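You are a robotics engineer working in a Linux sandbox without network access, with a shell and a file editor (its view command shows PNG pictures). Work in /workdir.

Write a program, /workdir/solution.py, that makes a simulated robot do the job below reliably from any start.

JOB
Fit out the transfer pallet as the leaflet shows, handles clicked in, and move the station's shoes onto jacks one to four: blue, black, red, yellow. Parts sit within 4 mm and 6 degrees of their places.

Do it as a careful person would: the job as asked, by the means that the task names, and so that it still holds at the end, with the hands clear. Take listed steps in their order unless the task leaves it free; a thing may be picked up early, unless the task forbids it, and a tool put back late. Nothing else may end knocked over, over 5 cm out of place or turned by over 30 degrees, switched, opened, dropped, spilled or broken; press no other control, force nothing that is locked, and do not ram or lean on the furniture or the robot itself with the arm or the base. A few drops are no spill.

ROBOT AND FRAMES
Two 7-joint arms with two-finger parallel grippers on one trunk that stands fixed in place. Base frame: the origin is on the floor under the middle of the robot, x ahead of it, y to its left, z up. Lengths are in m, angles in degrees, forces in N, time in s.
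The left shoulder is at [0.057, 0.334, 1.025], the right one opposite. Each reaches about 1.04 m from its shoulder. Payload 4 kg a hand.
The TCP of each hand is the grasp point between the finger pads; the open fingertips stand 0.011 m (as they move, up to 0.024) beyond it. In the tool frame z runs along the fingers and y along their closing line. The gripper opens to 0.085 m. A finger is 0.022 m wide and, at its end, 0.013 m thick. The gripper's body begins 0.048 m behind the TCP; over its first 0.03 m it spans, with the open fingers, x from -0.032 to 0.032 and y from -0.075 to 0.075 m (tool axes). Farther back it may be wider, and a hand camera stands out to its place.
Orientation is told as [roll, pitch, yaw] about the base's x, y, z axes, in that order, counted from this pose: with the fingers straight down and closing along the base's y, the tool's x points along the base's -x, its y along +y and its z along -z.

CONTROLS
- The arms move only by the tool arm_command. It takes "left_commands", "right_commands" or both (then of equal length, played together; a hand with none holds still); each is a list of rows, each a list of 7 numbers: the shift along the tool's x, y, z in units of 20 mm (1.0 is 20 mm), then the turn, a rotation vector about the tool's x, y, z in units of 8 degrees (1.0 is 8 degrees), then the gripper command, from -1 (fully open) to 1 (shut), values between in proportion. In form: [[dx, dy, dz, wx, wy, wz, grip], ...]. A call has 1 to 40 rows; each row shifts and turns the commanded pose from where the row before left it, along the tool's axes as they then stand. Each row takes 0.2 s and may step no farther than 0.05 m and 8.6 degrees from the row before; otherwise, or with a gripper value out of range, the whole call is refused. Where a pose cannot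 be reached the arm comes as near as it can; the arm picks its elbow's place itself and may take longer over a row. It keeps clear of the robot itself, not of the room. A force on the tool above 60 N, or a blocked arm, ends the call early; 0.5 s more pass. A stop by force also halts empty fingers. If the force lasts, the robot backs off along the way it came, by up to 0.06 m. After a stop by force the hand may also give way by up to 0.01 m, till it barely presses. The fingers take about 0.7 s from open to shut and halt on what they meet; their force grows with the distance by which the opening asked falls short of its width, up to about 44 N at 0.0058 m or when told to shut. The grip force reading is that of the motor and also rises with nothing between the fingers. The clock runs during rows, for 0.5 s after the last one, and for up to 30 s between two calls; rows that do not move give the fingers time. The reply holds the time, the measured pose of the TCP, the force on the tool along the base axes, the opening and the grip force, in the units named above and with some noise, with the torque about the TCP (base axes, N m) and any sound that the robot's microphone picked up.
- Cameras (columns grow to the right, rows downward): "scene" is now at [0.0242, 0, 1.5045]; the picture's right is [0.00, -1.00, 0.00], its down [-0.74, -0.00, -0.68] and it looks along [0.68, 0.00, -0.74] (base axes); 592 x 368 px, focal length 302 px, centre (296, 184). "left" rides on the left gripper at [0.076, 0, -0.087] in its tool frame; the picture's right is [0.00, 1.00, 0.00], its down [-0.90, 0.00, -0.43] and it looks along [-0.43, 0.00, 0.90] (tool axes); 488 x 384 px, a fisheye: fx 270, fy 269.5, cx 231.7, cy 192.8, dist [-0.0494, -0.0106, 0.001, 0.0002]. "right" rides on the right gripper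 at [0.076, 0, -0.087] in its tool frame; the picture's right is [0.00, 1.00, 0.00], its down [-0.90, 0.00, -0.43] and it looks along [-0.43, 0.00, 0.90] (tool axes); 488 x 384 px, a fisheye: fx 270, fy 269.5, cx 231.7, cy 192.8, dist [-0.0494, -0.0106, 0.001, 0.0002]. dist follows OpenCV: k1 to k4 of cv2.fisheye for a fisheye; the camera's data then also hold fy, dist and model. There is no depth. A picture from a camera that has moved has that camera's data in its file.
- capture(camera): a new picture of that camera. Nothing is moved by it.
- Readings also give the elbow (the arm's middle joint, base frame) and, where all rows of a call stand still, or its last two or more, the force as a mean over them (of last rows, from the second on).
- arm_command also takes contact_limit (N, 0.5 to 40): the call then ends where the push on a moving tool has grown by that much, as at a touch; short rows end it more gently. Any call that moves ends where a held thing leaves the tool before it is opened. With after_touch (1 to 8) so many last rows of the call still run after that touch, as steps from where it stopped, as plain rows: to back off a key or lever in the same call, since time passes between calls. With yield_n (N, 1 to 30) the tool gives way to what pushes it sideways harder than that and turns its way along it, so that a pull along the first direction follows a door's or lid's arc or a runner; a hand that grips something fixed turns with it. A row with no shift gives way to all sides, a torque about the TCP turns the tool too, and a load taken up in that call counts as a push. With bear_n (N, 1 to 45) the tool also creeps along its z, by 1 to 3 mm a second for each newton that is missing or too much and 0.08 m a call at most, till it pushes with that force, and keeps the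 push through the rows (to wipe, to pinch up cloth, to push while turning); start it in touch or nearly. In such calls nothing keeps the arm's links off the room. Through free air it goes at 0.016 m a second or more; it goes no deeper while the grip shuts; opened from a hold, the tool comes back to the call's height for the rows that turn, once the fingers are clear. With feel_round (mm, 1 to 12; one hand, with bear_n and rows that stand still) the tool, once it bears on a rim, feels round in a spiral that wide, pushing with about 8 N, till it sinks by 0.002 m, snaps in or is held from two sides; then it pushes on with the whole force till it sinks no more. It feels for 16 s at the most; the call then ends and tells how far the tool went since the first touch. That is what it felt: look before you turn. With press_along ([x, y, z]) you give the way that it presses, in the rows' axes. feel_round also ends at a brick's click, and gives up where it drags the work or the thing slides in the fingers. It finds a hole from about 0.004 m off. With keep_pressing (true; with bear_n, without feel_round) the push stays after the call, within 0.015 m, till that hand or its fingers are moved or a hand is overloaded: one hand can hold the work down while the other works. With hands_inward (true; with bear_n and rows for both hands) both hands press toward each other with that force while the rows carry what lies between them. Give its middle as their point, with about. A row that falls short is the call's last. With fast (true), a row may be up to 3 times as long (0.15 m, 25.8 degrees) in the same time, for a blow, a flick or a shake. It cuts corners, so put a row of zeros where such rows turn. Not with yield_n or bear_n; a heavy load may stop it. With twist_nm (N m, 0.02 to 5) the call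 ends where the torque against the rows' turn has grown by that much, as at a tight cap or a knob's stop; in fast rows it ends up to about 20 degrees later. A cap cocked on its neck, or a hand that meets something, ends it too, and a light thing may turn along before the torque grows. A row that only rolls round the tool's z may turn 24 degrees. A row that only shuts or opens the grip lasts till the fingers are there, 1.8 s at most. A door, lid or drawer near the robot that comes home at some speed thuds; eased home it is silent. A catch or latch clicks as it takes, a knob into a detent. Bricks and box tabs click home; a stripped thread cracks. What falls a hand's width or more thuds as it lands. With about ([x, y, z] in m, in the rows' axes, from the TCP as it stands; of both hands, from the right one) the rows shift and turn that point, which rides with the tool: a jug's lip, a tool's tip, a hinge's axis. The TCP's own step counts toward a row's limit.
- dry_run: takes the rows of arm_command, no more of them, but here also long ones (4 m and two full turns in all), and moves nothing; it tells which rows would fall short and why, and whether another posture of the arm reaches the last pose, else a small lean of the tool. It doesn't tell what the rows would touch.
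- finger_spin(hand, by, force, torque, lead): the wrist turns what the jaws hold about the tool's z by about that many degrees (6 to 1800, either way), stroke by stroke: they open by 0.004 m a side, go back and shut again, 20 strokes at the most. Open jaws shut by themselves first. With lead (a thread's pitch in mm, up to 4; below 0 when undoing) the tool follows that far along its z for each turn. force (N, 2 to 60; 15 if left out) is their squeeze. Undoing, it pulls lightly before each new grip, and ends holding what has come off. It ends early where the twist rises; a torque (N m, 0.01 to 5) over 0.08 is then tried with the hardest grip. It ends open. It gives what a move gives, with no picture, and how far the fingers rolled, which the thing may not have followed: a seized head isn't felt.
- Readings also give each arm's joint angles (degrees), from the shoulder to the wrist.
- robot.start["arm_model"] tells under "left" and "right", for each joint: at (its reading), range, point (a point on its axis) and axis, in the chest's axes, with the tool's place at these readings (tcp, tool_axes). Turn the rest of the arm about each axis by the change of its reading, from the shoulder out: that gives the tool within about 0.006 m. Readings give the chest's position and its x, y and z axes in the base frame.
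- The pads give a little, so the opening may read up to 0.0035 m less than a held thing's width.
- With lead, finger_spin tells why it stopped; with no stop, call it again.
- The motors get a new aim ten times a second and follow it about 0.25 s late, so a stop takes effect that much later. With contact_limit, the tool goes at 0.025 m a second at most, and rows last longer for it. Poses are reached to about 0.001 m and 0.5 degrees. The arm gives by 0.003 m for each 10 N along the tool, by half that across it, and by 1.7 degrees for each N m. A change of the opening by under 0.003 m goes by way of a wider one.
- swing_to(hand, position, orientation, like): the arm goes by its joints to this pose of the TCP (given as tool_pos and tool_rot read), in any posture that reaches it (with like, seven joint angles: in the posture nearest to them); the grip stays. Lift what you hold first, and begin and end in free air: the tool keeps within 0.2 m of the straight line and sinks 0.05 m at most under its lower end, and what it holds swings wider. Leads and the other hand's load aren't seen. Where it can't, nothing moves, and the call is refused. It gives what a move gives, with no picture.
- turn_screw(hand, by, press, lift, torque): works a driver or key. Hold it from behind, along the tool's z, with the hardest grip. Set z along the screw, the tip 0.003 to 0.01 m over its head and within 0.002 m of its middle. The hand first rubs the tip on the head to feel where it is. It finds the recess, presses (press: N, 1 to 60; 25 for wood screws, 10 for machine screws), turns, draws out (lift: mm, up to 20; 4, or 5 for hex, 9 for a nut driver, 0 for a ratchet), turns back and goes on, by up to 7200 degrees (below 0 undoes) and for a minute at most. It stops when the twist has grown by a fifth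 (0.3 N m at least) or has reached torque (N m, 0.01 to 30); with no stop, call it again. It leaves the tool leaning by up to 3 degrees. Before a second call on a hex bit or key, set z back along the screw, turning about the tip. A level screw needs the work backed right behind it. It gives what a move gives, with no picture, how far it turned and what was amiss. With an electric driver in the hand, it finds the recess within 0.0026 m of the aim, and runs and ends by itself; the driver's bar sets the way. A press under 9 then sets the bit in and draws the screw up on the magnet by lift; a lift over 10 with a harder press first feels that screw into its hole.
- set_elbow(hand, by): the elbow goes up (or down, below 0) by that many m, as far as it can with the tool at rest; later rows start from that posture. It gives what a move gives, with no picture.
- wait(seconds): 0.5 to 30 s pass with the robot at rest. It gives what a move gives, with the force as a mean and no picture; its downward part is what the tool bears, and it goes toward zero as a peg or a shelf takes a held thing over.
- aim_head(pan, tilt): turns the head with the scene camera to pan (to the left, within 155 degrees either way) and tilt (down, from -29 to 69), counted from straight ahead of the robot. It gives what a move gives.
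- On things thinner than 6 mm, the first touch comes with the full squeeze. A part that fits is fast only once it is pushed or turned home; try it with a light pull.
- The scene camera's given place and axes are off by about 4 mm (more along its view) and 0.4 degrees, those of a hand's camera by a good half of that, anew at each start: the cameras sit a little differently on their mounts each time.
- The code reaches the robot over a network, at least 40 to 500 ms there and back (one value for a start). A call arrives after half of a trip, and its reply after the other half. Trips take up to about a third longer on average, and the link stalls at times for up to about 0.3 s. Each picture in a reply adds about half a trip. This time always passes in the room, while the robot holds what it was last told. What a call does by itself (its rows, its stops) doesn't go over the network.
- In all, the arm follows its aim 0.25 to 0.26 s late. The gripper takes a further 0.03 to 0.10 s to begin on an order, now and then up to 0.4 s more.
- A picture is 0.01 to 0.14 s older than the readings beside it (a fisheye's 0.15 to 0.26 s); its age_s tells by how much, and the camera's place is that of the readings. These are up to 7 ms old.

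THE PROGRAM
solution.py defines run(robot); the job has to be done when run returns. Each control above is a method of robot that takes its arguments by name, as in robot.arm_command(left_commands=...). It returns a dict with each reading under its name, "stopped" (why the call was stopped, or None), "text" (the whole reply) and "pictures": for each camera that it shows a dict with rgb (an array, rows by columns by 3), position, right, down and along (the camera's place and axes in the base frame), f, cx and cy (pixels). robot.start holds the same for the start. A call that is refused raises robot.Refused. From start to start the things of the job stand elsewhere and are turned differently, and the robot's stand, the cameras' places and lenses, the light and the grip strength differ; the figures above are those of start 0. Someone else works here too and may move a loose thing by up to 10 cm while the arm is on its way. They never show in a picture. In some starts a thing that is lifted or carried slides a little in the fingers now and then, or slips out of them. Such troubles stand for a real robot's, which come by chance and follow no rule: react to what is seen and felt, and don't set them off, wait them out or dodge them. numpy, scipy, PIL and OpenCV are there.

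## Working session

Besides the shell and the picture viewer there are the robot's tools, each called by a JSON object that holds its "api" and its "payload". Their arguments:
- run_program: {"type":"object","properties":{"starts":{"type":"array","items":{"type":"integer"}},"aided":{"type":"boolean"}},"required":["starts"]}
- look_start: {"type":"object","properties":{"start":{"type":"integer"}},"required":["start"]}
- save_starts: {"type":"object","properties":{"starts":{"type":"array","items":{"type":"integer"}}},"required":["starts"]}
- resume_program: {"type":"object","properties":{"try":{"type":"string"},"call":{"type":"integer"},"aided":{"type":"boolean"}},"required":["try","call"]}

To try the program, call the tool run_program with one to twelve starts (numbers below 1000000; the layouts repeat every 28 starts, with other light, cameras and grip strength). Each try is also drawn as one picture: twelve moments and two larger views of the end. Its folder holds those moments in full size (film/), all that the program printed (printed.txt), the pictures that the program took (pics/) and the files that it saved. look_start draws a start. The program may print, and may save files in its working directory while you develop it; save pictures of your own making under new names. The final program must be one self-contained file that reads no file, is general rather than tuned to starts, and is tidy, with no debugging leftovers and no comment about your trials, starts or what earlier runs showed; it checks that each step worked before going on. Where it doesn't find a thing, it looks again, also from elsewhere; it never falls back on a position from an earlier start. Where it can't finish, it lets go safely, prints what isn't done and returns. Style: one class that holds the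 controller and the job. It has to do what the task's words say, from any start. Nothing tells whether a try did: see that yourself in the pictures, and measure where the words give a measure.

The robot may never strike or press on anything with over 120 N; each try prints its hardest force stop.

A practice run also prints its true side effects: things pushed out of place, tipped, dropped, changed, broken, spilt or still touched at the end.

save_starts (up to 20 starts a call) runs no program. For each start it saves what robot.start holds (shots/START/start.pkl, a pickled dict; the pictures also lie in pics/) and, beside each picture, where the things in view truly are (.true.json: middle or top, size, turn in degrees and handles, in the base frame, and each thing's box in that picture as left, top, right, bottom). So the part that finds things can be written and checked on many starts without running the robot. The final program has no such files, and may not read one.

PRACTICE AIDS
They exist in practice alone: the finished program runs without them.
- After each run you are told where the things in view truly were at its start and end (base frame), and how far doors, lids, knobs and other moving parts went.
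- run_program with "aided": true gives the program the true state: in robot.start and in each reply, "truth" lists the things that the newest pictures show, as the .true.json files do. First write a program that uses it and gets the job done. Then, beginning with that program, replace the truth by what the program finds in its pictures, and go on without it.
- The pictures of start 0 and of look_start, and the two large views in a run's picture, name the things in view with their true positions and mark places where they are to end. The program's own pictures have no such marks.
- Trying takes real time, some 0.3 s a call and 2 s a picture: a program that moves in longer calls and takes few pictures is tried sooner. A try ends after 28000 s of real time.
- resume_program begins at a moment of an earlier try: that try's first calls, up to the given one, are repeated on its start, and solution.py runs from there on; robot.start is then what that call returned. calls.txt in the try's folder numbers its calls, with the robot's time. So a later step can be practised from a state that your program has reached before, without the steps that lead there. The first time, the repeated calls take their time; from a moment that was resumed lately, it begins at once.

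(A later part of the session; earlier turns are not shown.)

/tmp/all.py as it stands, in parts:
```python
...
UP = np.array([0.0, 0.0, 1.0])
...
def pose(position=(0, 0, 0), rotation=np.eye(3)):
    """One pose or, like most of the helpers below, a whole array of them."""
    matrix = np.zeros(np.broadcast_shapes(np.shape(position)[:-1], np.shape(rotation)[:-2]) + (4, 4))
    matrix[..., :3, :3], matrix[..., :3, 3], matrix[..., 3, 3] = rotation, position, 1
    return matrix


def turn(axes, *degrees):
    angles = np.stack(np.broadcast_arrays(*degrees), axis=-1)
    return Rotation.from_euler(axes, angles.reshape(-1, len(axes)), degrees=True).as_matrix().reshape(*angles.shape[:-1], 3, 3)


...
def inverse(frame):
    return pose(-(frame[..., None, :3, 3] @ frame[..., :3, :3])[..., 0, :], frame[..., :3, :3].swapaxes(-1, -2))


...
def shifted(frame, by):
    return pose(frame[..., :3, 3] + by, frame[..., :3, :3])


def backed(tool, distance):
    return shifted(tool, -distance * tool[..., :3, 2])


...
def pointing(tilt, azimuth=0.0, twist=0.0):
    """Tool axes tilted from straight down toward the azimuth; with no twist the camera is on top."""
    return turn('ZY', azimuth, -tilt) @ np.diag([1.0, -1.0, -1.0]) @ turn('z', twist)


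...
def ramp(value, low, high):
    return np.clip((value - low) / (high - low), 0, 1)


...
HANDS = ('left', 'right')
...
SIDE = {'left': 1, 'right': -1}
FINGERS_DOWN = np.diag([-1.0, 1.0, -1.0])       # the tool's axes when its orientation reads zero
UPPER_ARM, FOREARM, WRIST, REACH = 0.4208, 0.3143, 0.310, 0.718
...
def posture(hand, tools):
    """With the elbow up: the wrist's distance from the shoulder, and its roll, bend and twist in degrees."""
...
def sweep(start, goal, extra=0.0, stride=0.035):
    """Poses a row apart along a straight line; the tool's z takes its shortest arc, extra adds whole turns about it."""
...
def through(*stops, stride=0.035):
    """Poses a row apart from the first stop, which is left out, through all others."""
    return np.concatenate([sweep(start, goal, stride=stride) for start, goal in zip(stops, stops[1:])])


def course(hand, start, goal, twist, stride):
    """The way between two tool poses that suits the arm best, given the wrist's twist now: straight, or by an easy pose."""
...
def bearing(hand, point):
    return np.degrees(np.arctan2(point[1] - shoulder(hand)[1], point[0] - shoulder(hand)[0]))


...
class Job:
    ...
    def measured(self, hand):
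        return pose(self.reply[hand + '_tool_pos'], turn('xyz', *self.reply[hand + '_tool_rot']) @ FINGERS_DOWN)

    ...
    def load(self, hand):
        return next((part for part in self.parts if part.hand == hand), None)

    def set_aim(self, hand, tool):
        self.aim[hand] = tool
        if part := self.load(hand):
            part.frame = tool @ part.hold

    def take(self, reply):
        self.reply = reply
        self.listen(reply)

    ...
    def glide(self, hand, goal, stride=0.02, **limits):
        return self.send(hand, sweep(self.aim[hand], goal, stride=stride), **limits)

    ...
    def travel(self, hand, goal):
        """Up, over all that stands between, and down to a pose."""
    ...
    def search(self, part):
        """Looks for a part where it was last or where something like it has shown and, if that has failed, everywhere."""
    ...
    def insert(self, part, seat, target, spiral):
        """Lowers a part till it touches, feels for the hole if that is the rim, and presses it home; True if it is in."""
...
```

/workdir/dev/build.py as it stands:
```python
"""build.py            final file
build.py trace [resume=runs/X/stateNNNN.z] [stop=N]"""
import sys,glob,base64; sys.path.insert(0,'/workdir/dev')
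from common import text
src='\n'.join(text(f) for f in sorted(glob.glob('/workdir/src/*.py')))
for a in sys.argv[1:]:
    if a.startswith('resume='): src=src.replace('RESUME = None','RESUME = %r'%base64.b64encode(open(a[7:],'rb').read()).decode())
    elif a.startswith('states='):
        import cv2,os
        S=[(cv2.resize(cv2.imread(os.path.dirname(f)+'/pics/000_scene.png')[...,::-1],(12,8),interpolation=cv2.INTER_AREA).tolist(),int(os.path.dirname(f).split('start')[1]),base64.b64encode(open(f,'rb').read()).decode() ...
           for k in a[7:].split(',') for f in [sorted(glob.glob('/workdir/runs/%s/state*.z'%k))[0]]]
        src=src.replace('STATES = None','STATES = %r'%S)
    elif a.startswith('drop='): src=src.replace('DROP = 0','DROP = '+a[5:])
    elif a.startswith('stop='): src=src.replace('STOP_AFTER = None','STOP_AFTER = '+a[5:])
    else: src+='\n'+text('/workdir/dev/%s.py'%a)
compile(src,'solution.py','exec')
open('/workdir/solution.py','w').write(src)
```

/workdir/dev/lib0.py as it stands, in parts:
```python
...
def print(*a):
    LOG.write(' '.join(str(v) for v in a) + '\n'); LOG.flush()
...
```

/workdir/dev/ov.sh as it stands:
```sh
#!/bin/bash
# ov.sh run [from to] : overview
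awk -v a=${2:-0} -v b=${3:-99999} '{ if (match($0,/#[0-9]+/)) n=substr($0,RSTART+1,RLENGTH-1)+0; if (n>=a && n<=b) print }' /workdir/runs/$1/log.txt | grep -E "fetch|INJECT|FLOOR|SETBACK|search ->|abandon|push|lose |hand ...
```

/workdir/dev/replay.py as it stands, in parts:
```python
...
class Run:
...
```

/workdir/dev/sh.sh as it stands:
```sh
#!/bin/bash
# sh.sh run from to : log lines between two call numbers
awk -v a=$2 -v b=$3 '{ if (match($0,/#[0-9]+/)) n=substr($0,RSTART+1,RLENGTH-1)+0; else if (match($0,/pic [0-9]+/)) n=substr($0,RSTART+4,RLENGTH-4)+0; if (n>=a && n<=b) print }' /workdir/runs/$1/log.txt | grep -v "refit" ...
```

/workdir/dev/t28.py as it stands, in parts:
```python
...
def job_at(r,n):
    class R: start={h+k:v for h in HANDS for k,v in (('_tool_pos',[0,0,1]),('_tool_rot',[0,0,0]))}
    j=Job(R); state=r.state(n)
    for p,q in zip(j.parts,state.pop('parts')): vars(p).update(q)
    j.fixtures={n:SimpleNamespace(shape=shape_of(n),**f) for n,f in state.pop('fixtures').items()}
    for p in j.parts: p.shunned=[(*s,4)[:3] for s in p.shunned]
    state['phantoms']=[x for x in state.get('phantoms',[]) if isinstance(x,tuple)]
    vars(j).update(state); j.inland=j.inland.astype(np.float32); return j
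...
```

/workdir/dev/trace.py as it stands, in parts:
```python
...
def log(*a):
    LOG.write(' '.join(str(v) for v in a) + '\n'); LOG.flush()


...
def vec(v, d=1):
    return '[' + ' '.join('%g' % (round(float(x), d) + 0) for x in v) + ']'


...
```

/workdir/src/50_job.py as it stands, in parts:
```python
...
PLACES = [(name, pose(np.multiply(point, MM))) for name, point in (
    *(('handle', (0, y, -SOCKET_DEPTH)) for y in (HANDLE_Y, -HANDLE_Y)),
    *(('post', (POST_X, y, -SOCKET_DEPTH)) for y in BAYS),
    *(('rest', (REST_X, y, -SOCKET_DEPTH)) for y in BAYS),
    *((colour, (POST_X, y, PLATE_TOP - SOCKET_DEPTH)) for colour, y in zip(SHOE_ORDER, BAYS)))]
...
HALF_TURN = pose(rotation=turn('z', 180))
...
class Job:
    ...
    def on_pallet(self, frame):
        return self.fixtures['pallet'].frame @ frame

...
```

```bash
cd /workdir && ls runs/023_start200 | head -30 | tr '\n' ' '; ls dev | tr '\n' ' '; sed -n 1,40p dev/t28.py; cat dev/common.py; grep -h "joint 7\|joint [0-9] at" runs/02[0-3]*/log.txt | sed 's/.*(row [0-9]*: //; s/ (1 is.*//' | sort | uniq -c; grep -c "set_elbow" runs/02[0-3]*/calls.txt | grep -v ":0"
```

```text
calls.txt film film.png log.txt looks.pkl pics printed.txt solution.py state0056.z state0070.z state0088.z state0103.z state0114.z state0128.z state0140.z state0156.z state0165.z state0181.z state0189.z state0203.z state0212.z state0228.z state0236.z state0251.z state0260.z state0269.z state0278.z state0287.z state0296.z state0305.z build.py common.py draw.py e1.py e2.py e3.py e4.py ed.py fitshoe.py fitshoe2.py fitshoe3.py g0.py g1.py geo.py hull.py hullviews.pkl lib0.py mount0_left.pkl mount0_right.pkl ov.sh regr.py replay.py s1.py sh.sh shoe0.py shoe_table.txt shoe_table0.txt show.py src_016 src_018 src_020 src_022 t1.py t10.py t11.py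 t12.py t13.py t14.py t15.py t16.py t17.py t18.py t19.py t2.py t20.py t21.py t22.py t23.py t24.py t25.py t26.py t27.py t28.py t29.py t3.py t30.py t31.py t32.py t33.py t34.py t35.py t36.py t37.py t38.py t39.py t4.py t40.py t41.py t42.py t43.py t44.py t45.py t46.py t47.py t5.py t50.py t51.py t52.py t53.py t54.py t55.py t56.py t57.py t58.py t59.py t6.py t60.py t7.py t8.py t9.py tr.py trace.py world1.pkl world11.pkl world14.pkl world2.pkl world3.pkl world8.pkl worlds.py x1.py x2.py x3.py x4.py import sys; sys.path.insert(0,'dev')
from replay import *
def job_at(r,n):
    class R: start={h+k:v for h in HANDS for k,v in (('_tool_pos',[0,0,1]),('_tool_rot',[0,0,0]))}
    j=Job(R); state=r.state(n)
    for p,q in zip(j.parts,state.pop('parts')): vars(p).update(q)
    j.fixtures={n:SimpleNamespace(shape=shape_of(n),**f) for n,f in state.pop('fixtures').items()}
    for p in j.parts: p.shunned=[(*s,4)[:3] for s in p.shunned]
    state['phantoms']=[x for x in state.get('phantoms',[]) if isinstance(x,tuple)]
    vars(j).update(state); j.inland=j.inland.astype(np.float32); return j
if __name__=='__main__':
    j=job_at(Run('013'),565)
    for p in j.parts: print(p.name,(p.frame[:3,3]*1000).round(),ypr(p.frame).round())
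import sys,glob,pickle,os,json,time
def text(f):
    s=open(f).read()
    if '@@SHOE@@' in s: s=s.replace('@@SHOE@@',open('/workdir/dev/shoe_table.txt').read().rstrip())
    return s
def srcs(*names):
    g=sys._getframe(1).f_globals
    src='\n'.join(text(f) for f in sorted(glob.glob('/workdir/src/*.py')) if not names or any(n in f for n in names))
    open('/tmp/all.py','w').write(src); exec(compile(src,'/tmp/all.py','exec'),g)
    exec(compile(open('/workdir/dev/draw.py').read(),'draw.py','exec'),g)
def load(f): return pickle.load(open(f,'rb'))
      4 joint 6 at its end
     57 joint 7 at its end
runs/023_start200/calls.txt:36
```

```bash
cd /workdir && cat dev/x4.py | head -40; cat > dev/x5.py <<'E'
def experiment(j):
    r = j.robot
    hand = 'left'
    j.aim = {h: j.measured(h) for h in HANDS}
    j.set_aim(hand, j.measured(hand))
    log('joints', j.reply['left_joint angles'], posture(hand, j.aim[hand]))
    def swing(tool, withlike=True):
        _, roll, bend, twist = posture(hand, tool)
        like = [-SIDE[hand] * bearing(hand, backed(tool, WRIST)[:3, 3]), 35, 0, 80, SIDE[hand] * roll, bend, SIDE[hand] * twist]
        log('like', vec(like))
        try:
            j.take(r.swing_to(hand=hand, position=tool[:3, 3].tolist(), like=np.array(like).tolist(),
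                              orientation=Rotation.from_matrix(tool[:3, :3] @ FINGERS_DOWN).as_euler('xyz', degrees=True).tolist()))
            log('ok', j.reply['left_joint angles']); j.set_aim(hand, j.measured(hand)); return True
        except r.Refused as e:
            log('refused', e)
    log(r.start.keys())
    j.glide(hand, shifted(j.aim[hand], UP * 0.03))
    if not swing(j.aim[hand]):
        j.glide(hand, j.aim[hand] @ pose(rotation=turn('z', 30)))
        log('joints', j.reply['left_joint angles'], posture(hand, j.aim[hand]))
        if not swing(j.aim[hand]):
            j.take(r.set_elbow(hand=hand, by=0.3)); j.set_aim(hand, j.measured(hand))
            log('joints', j.reply['left_joint angles'], posture(hand, j.aim[hand]))
    part = j.load(hand)
    goal = shifted(j.on_pallet(PLACES[3][1] @ HALF_TURN), UP * 0.032) @ inverse(part.hold)
    log('goal', posture(hand, goal))
    j.travel(hand, goal)
    log('joints', j.reply['left_joint angles'], posture(hand, j.aim[hand]))
E
python3 dev/build.py trace x5 resume=runs/023_start200/state0251.z; python3 - <<'E'
import sys; sys.path.insert(0,'/workdir/dev')
import os; os.chdir('/workdir')
from t28 import *
r=Run('023_start200'); j=job_at(r,251)
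part=j.load('left')
goal = shifted(j.on_pallet(PLACES[3][1] @ HALF_TURN), UP * 0.032) @ inverse(part.hold)
print(posture('left',j.aim['left']), posture('left',goal))
path=course('left',j.aim['left'],goal,posture('left',j.aim['left'])[3],0.025)
print(np.array(posture('left',path)).T.round(2)[::3])
E
```

```text
def experiment(j):
    shape = shape_of('leather')
    part = next(p for p in j.parts if p.name == 'black')
    lists = {128: [(30, -14, 56, 0), (30, -24, 56, 0), (30, -32, 58, 0), (40, -9, 57, 0), (40, -18, 59, 0), (30, -40, 62, 0), (40, -10, 58, 8), (30, -8, 56, 0)],
             125: [(20, -18, 55, 0), (20, -28, 55, 0), (20, -36, 55, 0), (20, -12, 55, 0), (20, -44, 58, 0), (30, -20, 52, 0), (30, -24, 62, 0), (30, -75, 60, 0)],
             118: [(40, -22, 62, 0), (40, -14, 58, 0), (40, -18, 60, 8), (30, -24, 56, 8), (30, -28, 54, 0), (35, -20, 56, 0), (30, -62, 58, 0), (30, -92, 62, 0)]}
    station = j.fixtures['station'].frame
    jack = JACKS[3]
    def state(tag):
        j.pause()
        j.look('right')
        F, T = np.zeros(3), np.zeros(3)
        rep = j.robot.wait(seconds=3)
        log('   X', tag, truth_of('black', part.frame @ pose(shape.middle)), 'F', rep['right_wrist_force'], 'T', rep['right_wrist_torque'], 'tcp', rep['right_tool_pos'], 'gf', rep['right_grasp_force'], rep['right_gripper_width'])
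    for tilt, x, z, skew in lists[START]:
        try:
            while part.frame is None:
                j.search(part)
            tips = pose(np.array([x, 0, z]) * MM, pointing(tilt) @ turn('x', skew))
            w, mid, t = pinched(carry(inverse(tips), shape.skin))
            tool = tips @ pose((0, mid[1], -fingertip(w)))
            log('X grip', tilt, x, z, skew, 'contact', vec(carry(tips, mid) * 1000, 0), 'y', vec(tool[:3, 1], 2), 'gap', room(tool[None], [w + 0.024], shape.skin), 'strain', strain('right', part.frame @ tool))
            j.fetch(part, SimpleNamespace(cost=0, hand='right', grip=SimpleNamespace(frame=tool, width=w, opening=min(w + 0.024, WIDEST))))
            state('lifted')
            here = j.aim['right']
            j.travel('right', shifted(here, (-0.02, -0.3, 0.08)))
            j.travel('right', shifted(here, (0, 0, 0.01)))
            state('moved')
            j.robot.wait(seconds=25)
            state('waited')
            j.sight_load(part)
            if part.unsure:
                j.inspect(part)
            target = SimpleNamespace(frame=station @ jack, local=jack, base='station', depth=0.018, price=0)
            j.set_down(part, SimpleNamespace(cost=0, target=target, release=min(w + 0.024, WIDEST)))
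        except RuntimeError as e:
            log('X failed', e)
            if part.hand:
                break
(array(0.5), np.float64(-66.03828662650993), np.float64(49.821057048169635), np.float64(-48.52508820792379)) (array(0.72), np.float64(39.51703238852706), np.float64(47.760728451319935), np.float64(119.12929208460086))
[[   0.49  -69.96   46.55  -48.18]
 [   0.46  -83.4    37.42  -46.78]
 [   0.45  -98.92   28.95  -44.76]
 [   0.45 -116.14   20.54  -41.49]
 [   0.47 -138.56   11.77  -32.23]
 [   0.51  151.78    4.84   26.03]
 [   0.56   71.84   11.9    96.79]
 [   0.62   53.07   24.27  108.85]
 [   0.69   42.82   40.21  115.6 ]]
```

{"api": "resume_program", "payload": {"try": "023_start200", "call": 252, "aided": true}}

```text
start 200: the program ran to its end; ended at 544 s after 7 calls; force stops 0; side effects: pl post0 is still touched; picture: runs/024_start200/film.png
truly, at the start (base frame, m): jack post middle [0.593, 0.35, 0.778], turned -90.0 degrees; toe rest middle [0.629, 0.012, 0.788], turned 104.0 degrees; jack post middle [0.593, 0.28, 0.778], turned -90.0 degrees; toe rest middle [0.532, -0.066, 0.788], turned -97.0 degrees; jack post middle [0.593, 0.21, 0.778], turned -90.0 degrees; toe rest middle [0.535, -0.36, 0.788], turned 168.0 degrees; jack post middle [0.586, 0.418, 0.774], turned -126.0 degrees; toe rest middle [0.556, -0.116, 0.788], turned 108.0 degrees; small lasted shoe middle [0.84, 0.507, 0.763], turned 164.0 degrees; small lasted shoe middle [0.759, 0.281, 0.828], turned 180.0 degrees; small lasted shoe middle [0.759, 0.193, 0.828], turned 180.0 degrees; small lasted shoe middle [0.759, 0.105, 0.828], turned 180.0 degrees; pallet handle middle [0.593, -0.205, 0.774], turned 0.0 degrees; pallet handle middle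 [0.593, -0.33, 0.774], turned 0.0 degrees; transfer pallet middle [0.76, -0.195, 0.752], turned -90.0 degrees
truly, at the end (base frame, m): jack post middle [0.815, -0.151, 0.81], turned -91.0 degrees; toe rest middle [0.629, 0.012, 0.788], turned 104.0 degrees; jack post middle [0.818, -0.239, 0.784], turned -91.0 degrees; toe rest middle [0.532, -0.066, 0.788], turned -97.0 degrees; jack post middle [0.803, -0.327, 0.783], turned -90.0 degrees; toe rest middle [0.535, -0.36, 0.788], turned 168.0 degrees; jack post middle [0.818, -0.063, 0.784], turned -90.0 degrees; toe rest middle [0.556, -0.116, 0.788], turned 108.0 degrees; small lasted shoe middle [0.84, 0.507, 0.763], turned 164.0 degrees; small lasted shoe middle [0.759, 0.281, 0.828], turned 180.0 degrees; small lasted shoe middle [0.759, 0.193, 0.828], turned 180.0 degrees; small lasted shoe middle [0.759, 0.105, 0.828], turned 180.0 degrees; pallet handle middle [0.76, 0.002, 0.78], turned -90.0 degrees; pallet handle middle [0.76, -0.392, 0.782], turned 90.0 degrees; transfer pallet middle [0.76, -0.195, 0.752], turned -90.0 degrees; leaflet middle [1.04, 0.024, 0.873], turned -107.0 degrees
```

```bash
cd /workdir; cat runs/024_start200/log.txt | cut -c1-420; grep -n "joint\|unwind" runs/023_start200/log.txt | sed -n 1,6p | cut -c1-200
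```

```text
joints [62.9, 79.2, 89.8, 59.9, -83.5, 51.5, -175.0] (array(0.6), np.float64(40.887945375026085), np.float64(32.93869306347824), np.float64(121.32796936933693))
dict_keys(['stopped', 'text', 't', 'left_tool_pos', 'left_tool_rot', 'left_wrist_force', 'left_wrist_torque', 'left_gripper_width', 'left_grasp_force', 'left_joint angles', 'left_elbow', 'left hand out of reach, approached as far as the arm can', 'right_tool_pos', 'right_tool_rot', 'right_wrist_force', 'right_wrist_torque', 'right_gripper_width', 'right_grasp_force', 'right_joint angles', 'right_elbow', "left joints 
      #252 arm_command ! left hand out of reach, approached as far as the arm can: row 2 (row 2: joint 7 at its end (1 is at the shoulder); short by 0.004 m and 0.0 degrees)
      #252 left n2 STOP [784.8 -71.4 921.8] F[-1.2 -0.6 -0.7] w35.8 
like [36.8 35 0 80 38.3 35.1 124.6]
refused it found no way there; nothing moved
joints [62.5, 78.7, 94.7, 58.2, -85.0, 56.5, -146.0] (array(0.7), np.float64(38.28873070065888), np.float64(35.09767832909719), np.float64(154.5528059106029))
like [36.8 35 0 80 38.3 35.1 154.6]
refused it found no way there; nothing moved
      #256 set_elbow ! left hand out of reach, approached as far as the arm can: row 1
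joints [51.0, 58.1, 36.4, 57.6, -13.7, 31.5, -174.6] (array(0.7), np.float64(37.416292901820626), np.float64(35.745215995384875), np.float64(155.50596439515715))
goal (array(0.7), np.float64(39.51703238852706), np.float64(47.760728451319935), np.float64(119.12929208460086))
joints [39.5, 75.5, -12.2, 29.5, 53.8, 48.3, 114.5] (array(0.7), np.float64(39.51703238847079), np.float64(47.76072845124998), np.float64(119.12929208463896))
END calls 258 t 544 real 14 cpu 3
2:    #0 t0 unwind left [-47.0, 28.1, -78.1, 88.4, 27.5, 85.9, 148.3]
3:    #2 unwind -> [-11.1, 11.8, -17.6, 89.4, 3.7, 79.5, 173.2] 
34:    #71 t165 unwind right [32.7, 49.4, 43.4, 85.5, -19.8, 55.9, -79.7]
35:    #73 unwind -> [10.5, 35.5, 3.0, 75.0, 14.0, 72.2, -102.7] 
142:      #252 arm_command ! left hand out of reach, approached as far as the arm can: row 31 (row 31: joint 7 at its end (1 is at the shoulder); short by 0.006 m and 0.0 degrees)
144:    #252 t518 unwind left [63.2, 78.9, 88.5, 59.8, -82.2, 50.3, -175.8]
```

```bash
cd /workdir && python3 - <<'E'
import sys; sys.path.insert(0,'/workdir/dev')
import os; os.chdir('/workdir')
from t28 import *
r=Run('023_start200'); j=job_at(r,251)
part=j.load('left'); hand='left'
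goal = shifted(j.on_pallet(PLACES[3][1] @ HALF_TURN), UP * 0.032) @ inverse(part.hold)
start=j.aim['left']; stride=0.025
twist=posture('left',start)[3]
def trouble(path):
    distance, roll, bend, twists = posture(hand, path)
    twists = np.unwrap(np.r_[twist, twists], period=360)[1:]
    return len(path), [round(10*x.sum()) for x in (ramp(distance, 0.34, 0.28), ramp(bend, 105, 120), ramp(bend, 15, 0), ramp(np.abs(roll), 115, 150), 10 * ramp(np.abs(twists), 163, 200))], bend.min().round(), twists[-1].round(), distance.max().round(2)
paths = [sweep(start, goal, extra, stride) for extra in (0, -360, 360)]
middle = (start[:3, 3] + goal[:3, 3]) / 2
for tilt, share in product((15, 40), (0.2, 0.5, 0.8)):
    easy = pose(middle, pointing(tilt, bearing(hand, middle), share * twist + (1 - share) * posture(hand, goal)[3]))
    paths.append(through(start, easy, goal, stride=stride))
for p in paths: print(trouble(p))
print(middle, posture(hand,pose(middle,pointing(15,bearing(hand,middle),50))))
E
grep -h "out of reach" runs/02[0-3]*/log.txt | grep -v "#[0-9]* set_elbow" | wc -l;  grep -c "out of reach" runs/02[0-3]*/log.txt | grep -v ":0"
```

```text
(26, [0, 0, 32, 43, 0], np.float64(5.0), np.float64(119.0), np.float64(0.72))
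(53, [0, 0, 65, 87, 2455], np.float64(5.0), np.float64(-241.0), np.float64(0.72))
(44, [0, 0, 54, 72, 2010], np.float64(5.0), np.float64(479.0), np.float64(0.72))
(30, [0, 0, 0, 0, 2005], np.float64(28.0), np.float64(-241.0), np.float64(0.72))
(43, [0, 0, 0, 0, 3100], np.float64(28.0), np.float64(-241.0), np.float64(0.72))
(44, [0, 0, 0, 0, 787], np.float64(28.0), np.float64(-241.0), np.float64(0.72))
(29, [0, 0, 42, 34, 0], np.float64(4.0), np.float64(119.0), np.float64(0.72))
(41, [0, 0, 59, 48, 10], np.float64(4.0), np.float64(119.0), np.float64(0.72))
(44, [0, 0, 68, 49, 1177], np.float64(4.0), np.float64(119.0), np.float64(0.72))
[0.72 0.16 0.83] (array(0.61), np.float64(9.7287115562243e-16), np.float64(45.13546646111108), np.float64(50.00000000000001))
63
runs/020_start141/log.txt:1
runs/022_start155/log.txt:3
runs/022_start165/log.txt:1
runs/023_start200/log.txt:93
runs/023_start210/log.txt:1
```

```bash
cd /workdir && cat dev/replay.py | head -60; cat dev/t47.py; cat dev/ed.py; ls runs/023_start210/pics | wc -l; dev/sh.sh 023_start210 473 545 170
```

```text
import sys; sys.path.insert(0,'/workdir/dev')
from common import *
srcs()
from PIL import Image
def loadall(f):
    out=[]
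    with open(f,'rb') as h:
        while True:
            try: out.append(pickle.load(h))
            except EOFError: return out
def ypr(f): return Rotation.from_matrix(f[:3,:3]).as_euler('ZYX',degrees=True)
def delta(a,b,axes=None):
    R=np.eye(3) if axes is None else axes[:3,:3]
    return np.r_[(b-a)[:3,3]@R*1000,np.degrees(spin_of(b[:3,:3]@a[:3,:3].T))@R]
class Run:
    def __init__(s,d):
        s.d=d if os.path.exists(d) else sorted(glob.glob('/workdir/runs/%s*'%d))[0]; L=loadall(s.d+'/looks.pkl'); s.looks={l[0]:l for l in L}
        byplace={}
        for f in sorted(glob.glob(s.d+'/pics/*.png'),key=lambda f:int(os.path.basename(f).split('_')[0])):
            byplace.setdefault(os.path.basename(f).split('_')[1][:-4],[]).append(int(os.path.basename(f).split('_')[0]))
        s.pics,off={},2
        for n,l in s.looks.items() if byplace else ():
            k=min(byplace[l[2]],key=lambda k:abs(k-n-off)+1000*(k==0)) if s.pics or n<100 else [k for k in byplace[l[2]] if k][0]
            off=k-n; s.pics[n]='%s/pics/%03d_%s.png'%(s.d,k,l[2])
        s.tracks={t[0]:t for t in loadall(s.d+'/tracks.pkl')}
    def view(s,n,things=None):
        _,p,cam,frame,gain,aim,width,elbows,T,truth,bench=s.looks[n]
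        v=develop(dict(p,rgb=np.array(Image.open(s.pics[n]).convert('RGB'))),gain); v.camera,v.frame,v.hands,v.number,v.truth,v.aim,v.width,v.picture=cam,frame,[],n,truth,aim,width,p
        for h,tool in aim.items():
            e=np.array(elbows[h]); v.hands+=[(hand_shape(round(width[h]/MM)),tool),limb(shoulder(h),e),limb(e,backed(tool,WRIST)[:3,3])]
        v.things=[SimpleNamespace(name=a,shape=shape_of(a),frame=f) for a,f in (T if things is None else things)]; v.bench=bench
        return expect(v,v.things)
    def track(s,n):
        _,name,start,errors,axes,result,T=s.tracks[n]; return s.view(n,T),shape_of(name),start,errors,axes,result
    def state(s,n):
        import zlib; return pickle.loads(zlib.decompress(open(s.d+'/state%04d.z'%n,'rb').read()))
def hand_outline(v,im,k):
    h=v.camera
    for f,half in zip(*hand_blocks(round(v.width[h]/MM))):
        if f[2,3]<-0.06: continue
        P=project(v,carry(v.aim[h]@f,np.array(list(product((-1,1),repeat=3)))*half))
        for a in range(8):
            for b in (1,2,4):
                if a&b: cv2.line(im,tuple(((P[a]+.5)*k-.5).astype(int)),tuple(((P[a-b]+.5)*k-.5).astype(int)),(255,80,80),1)
if __name__=='__main__':
    r=Run(sys.argv[1]); ims=[]
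    for n in sys.argv[2:]:
        n=int(n)
        if n in r.tracks:
            v,shape,start,errors,axes,result=r.track(n); im=draw(v,shape,result,k=1.36,full=True)
        else:
            v=r.view(n); im=None
            for t in v.things: im=draw(v,t.shape,t.frame,k=1.36,full=True,im=im)
        cv2.putText(im,str(n),(10,25),0,0.8,(255,255,0),2); ims.append(im)
    save(sheet(ims))
from worlds import *
for a in sys.argv[1:]:
    name,n=a.split(':'); j=job_at(Run(name),int(n)); j.setbacks=0; T=time.time(); p,plan=j.choose(j.next_pairs()); t1=time.time()-T; p.pushes=0
    w=j.way_out(p); print(a,p.name,(p.frame[:3,3]*1000).round(),'plan %.1f (%.0fs)'%(plan.cost,t1),'%.1f'%w.cost,*((w.frees,(w.way*1000).round(),(carry(w.tool,(0,0,0.025))*1000).round(),w.hand,desc(w.hand,w.tool)) if np.isfinite(w.cost) else ()),'%.0fs'%(time.time()-T-t1),flush=True)
def sub(s,a,b,n=1):
    assert s.count(a)>=1,a
    assert n==0 or s.count(a)==n,(s.count(a),a)
    return s.replace(a,b)
def between(s,a,b,new):
    i=s.index(a); k=s.index(b,i) if b else len(s)
    return s[:i]+new+s[k:]
class F:
    def __init__(f,name):
        import glob; f.p=glob.glob('/workdir/src/%s*'%name)[0] if name[0].isdigit() else '/workdir/dev/'+name; f.s=open(f.p).read()
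    def sub(f,a,b,n=1): f.s=sub(f.s,a,b,n); open(f.p,'w').write(f.s); return f
    def between(f,a,b,new): f.s=between(f.s,a,b,new); open(f.p,'w').write(f.s); return f
632
#473 t942 fetch blue [818 228 784][0 0 0] cost 3.2 left at [-20 -1 67] z [0.6 0 -0.8] y [0.1 -1 0] w 41 o 68 tilt 40 az 3 str 1.0
track blue pic 478 m0.74 l0.88 c0.8 base [1.7 0.1 0][0 0 0.2] T[1.9 -0.4 -1.5] y180 t0
follow blue pic 482 m0.65 l0.75 c0.4 pads [0 -1.2 0][0 0 1.1] 
follow blue pic 486 m0.59 l0.67 c0.4 pads [0 0.4 0][0 0 -0.4] 
#486 attach -> grip force 21.2 width 43.9 bar 0.48 
follow blue pic 489 m0.55 l0.50 c0.5 pads [3 1.1 3.8][0.2 7.5 -2] 
#489 sight_load -> [0.4 2.1 5.6][1.4 7.8 -1.4] T[2.2 -0.8 -0.5] y-178 t8 
#489 t965 deliver blue
#489 t965 set_down cost 4.3 station [816 53 784][0 0 0] tilt 32 az 1 str 0.1
#490 stopped in row 7 (left hand): the held thing left the tool; the commanded pose is now the measured one
#490 t968 lose blue [823 165 891][1 -5 0]
SETBACK the blue has left the left hand
#490 t968 search blue
#505 search -> | [809 220 797][-11 -2 33] (77s)
#505 t988 fetch yellow [817 141 786][1 0 3] cost 10.9 left at [-31 -2 68] z [0.3 0.1 -0.9] y [0.1 -1 -0.1] w 43 o 68 tilt 23 az 30 str 0.2
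track yellow pic 509 m0.78 l0.82 c0.9 base [0.6 -0.6 1.6][0.1 0.4 0.1] T[0 -0.2 2.2] y-178 t3
follow yellow pic 513 m0.72 l0.73 c0.6 base [0.8 1.2 0.1][1 -0.3 -0.1] T[0.8 0.9 2.3] y-178 t3
follow yellow pic 517 m0.69 l0.67 c0.6 base [0.6 0.2 -0.3][0.1 -0.5 -0.2] T[1.4 1.1 2] y-178 t3
#517 attach -> grip force 21.7 width 41.5 bar 0.55 
#518 stopped in row 6 (left hand): the held thing left the tool; the commanded pose is now the measured one
#518 t1022 lose yellow [821 138 816][1 0 4]
SETBACK the yellow has left the left hand
#518 t1022 search yellow
#533 search -> | [817 140 784][2 0 0] (21s)
#533 t1042 fetch rest [697 -120 749][164 0 0] cost 1.8 right at [0 -3 74] z [0 -0.3 -1] y [-1 0 0] w 12 o 40 tilt 15 az 74 str 0.2
track rest pic 537 m0.93 l0.97 c0.2 base [5.5 6.4 0][0 0 15.7] T[0.3 -0.5 -0.4] y90 t0
SETBACK the rest has shifted
#538 t1063 fetch yellow [817 140 784][2 0 0] cost 87.8 left at [-38 -6 71] z [0.6 0.2 -0.8] y [0.1 0.9 0.3] w 45 o 72 tilt 38 az 23 str 0.7
#538 t1063 push yellow [87 -50 0] cost 2.4 at [665 172 857] left tilt 15 az 30 str 0.1
#543 left n25 STOP [669.3 164.2 881.2] F[-2.3 1.8 3.1] w0.2 8
#545 t1108 lose yellow [878 105 784][2 0 0]
#545 t1108 search yellow
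```

```bash
cd /workdir && python3 - <<'E'
import sys; sys.path.insert(0,'/workdir/dev')
import os; os.chdir('/workdir')
from replay import *
r=Run('023_start210'); print([n for n in r.looks if 490<n<535 or 760<n<830])
E
```

```text
[494, 497, 500, 503, 505, 509, 513, 517, 522, 525, 528, 531, 533, 764, 767, 770, 773, 775, 795, 798, 801, 804, 806, 816, 821, 824, 827, 829]
```

```bash
cd /workdir && python3 dev/replay.py 023_start210 522 528 764 770 >/dev/null; python3 -c "
from PIL import Image; print(Image.open('/workdir/view/a.png').size)"
```

```text
(1800, 1196)
```

View /workdir/view/a.png

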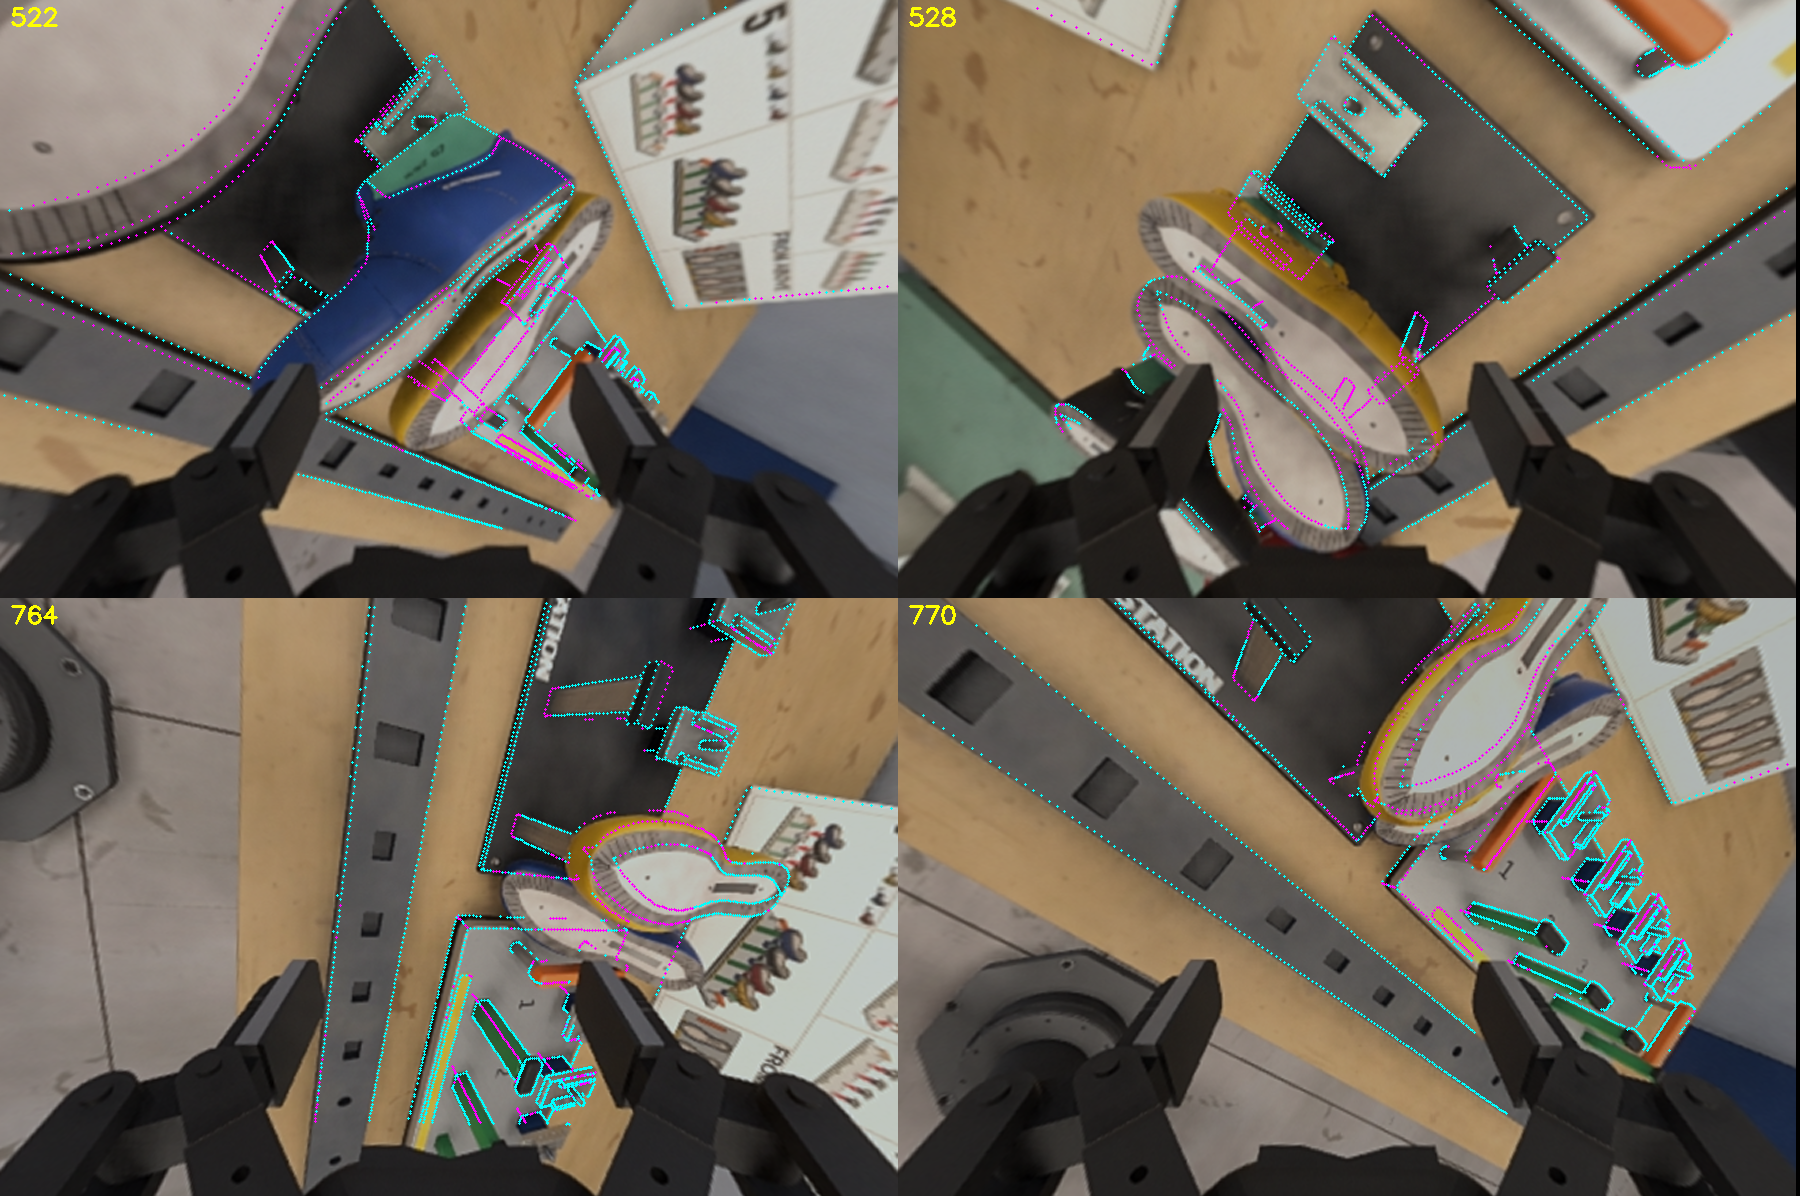

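```bash
cd /workdir && python3 - <<'E'
import glob,re
for d in sorted(glob.glob('runs/0[12]*')):
    if d<'runs/017': continue
    try: L=[l.strip() for l in open(d+'/log.txt')]
    except: continue
    ev=[l for l in L if re.search(r' (fetch|push|set_down|hand_over|abandon|lose) |SETBACK|INJECT|search ->|insert ->',l)]
    for i,l in enumerate(ev):
        m=re.search(r'#(\d+) t\d+ fetch (blue|black|red|yellow) (\S+ \S+ \S+ \S+ \S+) cost (\S+) (.*)',l)
        if m and float(m.group(4))>=80:
            nxt=[]
            for k in ev[i+1:i+7]:
                if ' fetch ' in k:
                    mm=re.search(r'fetch (\S+) .* cost (\S+)',k); nxt.append('>%s %s'%mm.groups()); break
                mm=re.search(r'(push \S+ \[[^]]*\]|set_down|hand_over|abandon|SETBACK.*|INJECT|insert -> \w+)',k)
                if mm: nxt.append(mm.group(1).replace('SETBACK the ','').replace(m.group(2),'')[:28])
            print(d[5:],m.group(1),m.group(2)[:3],m.group(3),m.group(4),re.sub(r' z .* w',' w',m.group(5))[:28],'|',', '.join(nxt))
E
```

```text
018_start118 787 blu [817 -125 847][8 -8 -120] 83.0 right at [-15 0 23] w 37 o 6 | SETBACK something near the  , >handle inf
018_start125 694 red [750 440 755][116 11 -79] 83.7 left at [-1 -8 63] w 42 o 68 | left hand did not shut on th, >red 83.7
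018_start125 722 red [787 428 756][100 11 -80] 83.7 left at [-5 -8 63] w 44 o 68 | left hand did not shut on th, >red 84.1
018_start125 749 red [814 418 754][94 12 -81] 84.1 left at [-46 -17 70] w 26 o  | left hand did not shut on th
018_start125 1195 yel [779 -241 884][36 -18 158] 86.8 right at [-45 0 21] w 39 o 4 | hand_over, set_down, insert -> True
018_start125 1425 red [827 413 756][89 12 -81] 84.0 left at [-1 -14 67] w 37 o 6 | left hand did not shut on th
020_start141 954 yel [766 -28 824][-4 4 -160] 89.7 left at [-51 0 10] w 23 o 48 | >yellow 89.7
020_start141 975 yel [765 -28 825][-4 4 -160] 89.7 left at [-51 0 10] w 23 o 48 | >yellow 89.7
020_start141 996 yel [764 -28 825][-4 4 -160] 89.7 left at [-51 0 10] w 23 o 48 | hand_over,  has left the left hand, >yellow 10.5
020_start144 607 red [625 22 758][-129 -11 -49] 92.2 left at [-9 0 65] w 46 o 72  | >red 93.6
020_start144 629 red [623 24 766][-129 -8 -62] 93.6 left at [-9 -3 71] w 50 o 68 | >red 90.9
020_start144 655 red [625 25 776][-130 -2 -79] 90.9 left at [-105 -17 68] w 35 o | >red 91.4
020_start144 675 red [624 27 778][-130 -2 -81] 91.4 left at [-105 -17 68] w 35 o | >red 91.4
020_start144 696 red [625 27 776][-131 -3 -77] 91.4 left at [-105 -17 68] w 35 o | >red 91.4
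020_start144 722 red [625 27 775][-132 -3 -79] 91.4 left at [-105 -17 68] w 35 o | set_down,  has slid in the fingers, hand_over, set_down, insert -> True, >handle 87.5
020_start153 528 red [736 443 755][127 12 -81] 93.9 left at [-140 1 68] w 31 o 4 | >red 94.5
020_start153 550 red [735 443 753][127 12 -80] 94.5 left at [-140 1 68] w 31 o 4 | >red 93.9
020_start153 571 red [735 444 754][127 13 -81] 93.9 left at [-140 1 68] w 31 o 4 | >red 94.1
020_start153 592 red [735 444 754][127 13 -81] 94.1 left at [-140 1 68] w 31 o 4 | >red 94.5
020_start153 613 red [736 443 753][127 12 -79] 94.5 left at [-140 1 68] w 31 o 4 |  has left the left hand, >red 18.5
022_start155 901 blu [781 259 763][41 5 -80] 91.7 left at [-129 19 68] w 31 o  | push  [-10 39 0], >handle 87.5
022_start158 786 yel [804 55 802][19 -13 -83] 92.1 left at [-134 12 68] w 30 o  | push  [-39 10 0], >yellow 16.1
022_start164 972 red [872 19 827][-9 4 -164] 90.3 right at [-21 1 14] w 26 o 3 | push  [35 20 0], >black 0.9
022_start164 1073 red [887 9 826][-19 5 -166] 88.7 right at [-41 -1 18] w 27 o  | push  [39 10 0], >red 9.1
022_start165 509 bla [767 -17 778][-51 -18 70] 89.3 left at [-45 -4 65] w 49 o 7 | push  [-35 -20 0], >black 89.3
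022_start165 531 bla [766 -20 779][-52 -19 69] 89.3 left at [-45 -4 65] w 49 o 7 | push  [-39 -10 0], >black 87.4
022_start165 552 bla [743 -37 777][-69 -19 69] 87.4 right at [-4 -4 56] w 51 o 7 | push  [0 100 0], >black 87.4
022_start165 573 bla [728 -45 778][-84 -17 75] 87.4 left at [-46 -4 65] w 49 o 6 | hand_over, hand_over, set_down, insert -> True, >black 1.2
022_start166 602 red [834 51 826][166 -12 -112] 90.9 right at [-106 -19 74] w 30  | push  [50 87 0], >red 10.5
022_start166 682 red [721 33 801][-166 16 -112] 89.4 right at [-106 -9 68] w 35 o | push  [40 0 0], >red 19.2
022_start181 344 red [733 442 756][127 12 -80] 93.9 left at [-140 1 68] w 31 o 4 | push  [-40 0 0], >red 91.8
022_start181 366 red [670 437 756][157 12 -81] 91.8 left at [-141 7 68] w 31 o 5 | push  [50 87 0], >red 21.4
023_start210 538 yel [817 140 784][2 0 0] 87.8 left at [-38 -6 71] w 45 o 7 | push  [87 -50 0], >yellow 87.4
023_start210 560 yel [817 137 784][2 0 0] 87.4 left at [-38 -6 71] w 45 o 7 | push  [87 -50 0], >yellow 87.3
023_start210 581 yel [818 137 784][2 0 0] 87.3 left at [-38 -6 71] w 45 o 7 | push  [97 -26 0], >yellow 16.2
023_start210 631 yel [817 137 784][2 0 0] 86.9 left at [-38 -6 71] w 45 o 7 | push  [61 -35 0], >yellow 87.2
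023_start210 652 yel [818 138 784][2 0 0] 87.2 right at [-38 -6 71] w 45 o  | push  [61 -35 0], >yellow 86.6
023_start210 673 yel [818 137 784][3 0 0] 86.6 right at [-38 -6 71] w 45 o  | set_down, insert -> False,  has slid in the fingers, set_down, insert -> True
023_start210 786 blu [854 -13 766][-14 -27 18] 88.9 right at [-5 -1 68] w 44 o 6 | push  [70 0 0], >blue 95.1
023_start210 806 blu [903 -14 765][-31 -20 44] 95.1 right at [22 -6 51] w 52 o 7 | push  [100 0 0], >blue inf
```

```bash
cd /workdir && dev/ov.sh 023_start207 0 99999 130 | grep -v "^VERD" | head -70
```

```text
#56 fetch handle [592 -380 743][90 0 0] c0.5 right at [-5 0 36] w 14 o 40 tilt 15 az -90 s0.4
#72 set_down c0.0 pallet [760 -442 749][-180 0 0] tilt 15 az -0 s0.0
#83 fetch handle [593 -255 743][-90 0 0] c5.0 left at [-9 0 41] w 14 o 40 tilt 45 az -90 s0.3
#99 set_down c3.5 pallet [759 -49 749] tilt 45 az -2 s0.6
SETBACK the handle does not go into its place
#132 set_down c4.2 pallet [759 -49 749] tilt 40 az 0 s0.4
#147 press handle
#154 press -> True (16s)
#154 fetch post [738 436 739][-46 0 0] c2.5 left at [-2 0 49] w 35 o 60 tilt 45 az -46 s0.2
#170 set_down c1.1 pallet [818 -113 750] tilt 45 az -1 s0.6
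SETBACK the post does not go into its place
#200 set_down c1.3 pallet [818 -113 750] tilt 46 az -1 s0.6
#211 fetch post [541 18 739][108 0 0] c1.5 right at [-5 0 38] w 35 o 60 tilt 30 az -72 s0.7
#227 set_down c0.9 pallet [819 -377 750][-180 0 0] tilt 30 az 0 s0.3
#236 fetch post [570 416 739][33 0 0] c3.7 right at [7 0 40] w 35 o 60 tilt 45 az 33 s0.7
#251 set_down c2.7 pallet [816 -202 749] tilt 45 az -1 s2.4
#260 fetch post [551 290 739][80 0 0] c5.6 left at [-7 0 40] w 35 o 60 tilt 45 az -100 s0.1
#276 set_down c5.1 None [640 -220 739][90 0 0] tilt 45 az -89 s0.3
#284 fetch post [640 -220 739][90 0 0] c0.7 right at [3 0 37] w 35 o 60 tilt 15 az 90 s0.4
#300 set_down c0.2 pallet [818 -290 749] tilt 15 az 0 s0.1
#308 fetch rest [631 264 739][143 0 0] c2.2 right at [0 2 87] w 12 o 40 tilt 30 az 53 s0.0
#323 set_down c0.5 pallet [700 -114 749][180 0 0] tilt 30 az 90 s0.4
#332 fetch rest [633 31 739][-147 0 0] c0.8 right at [-5 0 75] w 30 o 56 tilt 15 az 33 s0.0
#347 set_down c0.0 pallet [702 -203 749][180 0 0] tilt 15 az 1 s0.0
#355 fetch rest [529 -272 739][-51 0 0] c0.3 right at [0 -5 67] w 12 o 40 tilt 15 az -141 s0.0
#370 set_down c0.2 pallet [701 -288 749] tilt 15 az -92 s0.2
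#379 fetch rest [629 -304 739][-74 0 0] c0.3 right at [0 -5 67] w 12 o 40 tilt 15 az -164 s0.0
#393 set_down c0.3 pallet [702 -377 750][180 0 0] tilt 15 az 90 s0.2
#401 fetch blue [817 229 783] c3.1 left at [-20 -1 67] w 41 o 68 tilt 40 az 4 s0.9
#417 set_down c6.5 station [817 229 784] tilt 32 az 1 s0.2
#428 fetch blue [817 229 784] c3.1 left at [-20 -1 67] w 41 o 68 tilt 40 az 3 s1.0
#456 set_down c8.4 station [817 229 784] tilt 27 az 5 s0.0
#471 fetch blue [816 228 784] c4.0 left at [-20 -1 67] w 41 o 68 tilt 40 az 3 s1.4
#499 set_down c1.4 pallet [818 -113 798] tilt 38 az 2 s1.4
SETBACK the blue has slid in the fingers
#522 set_down c9.5 station [816 228 784] tilt 26 az 7 s1.0
#538 fetch blue [816 227 784] c4.7 left at [-20 -1 67] w 41 o 68 tilt 40 az 3 s0.9
#553 set_down c8.2 station [816 227 784] tilt 34 az 1 s0.4
#563 fetch blue [816 229 784] c4.6 left at [-20 -1 67] w 41 o 68 tilt 40 az 3 s1.0
#578 set_down c1.0 pallet [819 -113 798] tilt 37 az 3 s1.0
#590 fetch black [817 53 783] c1.2 right at [-25 0 56] w 44 o 68 tilt 31 az 15 s0.1
#606 set_down c0.3 pallet [817 -201 798] tilt 27 az 18 s0.0
#616 fetch red [817 317 783] c5.3 left at [-25 0 56] w 44 o 68 tilt 31 az 15 s0.1
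#632 set_down c4.4 station [816 53 784] tilt 28 az 16 s0.1
SETBACK the red has slid in the fingers
#655 hand_over c16.4 at [-31 0 20] w 27 o 53
#696 hand_over c16.2 at [-39 -3 62] w 44 o 70
#724 hand_over c10.5 at [-91 2 70] w 66 o 85
#763 hand_over c11.5 at [-19 -1 68] w 41 o 67
#793 set_down c4.4 station [817 53 785] tilt 30 az 4 s0.1
#799 set_down c4.4 station [817 53 786] tilt 24 az 2 s0.2
#812 fetch red [817 53 786] c1.2 right at [-25 0 56] w 44 o 68 tilt 31 az 15 s0.1
#828 set_down c0.2 pallet [816 -288 798] tilt 31 az 14 s0.2
#838 fetch yellow [817 142 783] c2.5 right at [-28 -1 62] w 44 o 68 tilt 31 az 15 s1.1
#853 set_down c0.1 pallet [817 -378 798] tilt 28 az 15 s0.0
#856 set_down c0.1 pallet [817 -378 798] tilt 26 az 13 s0.0
END calls 882 1885 real 2430 cpu 316
```

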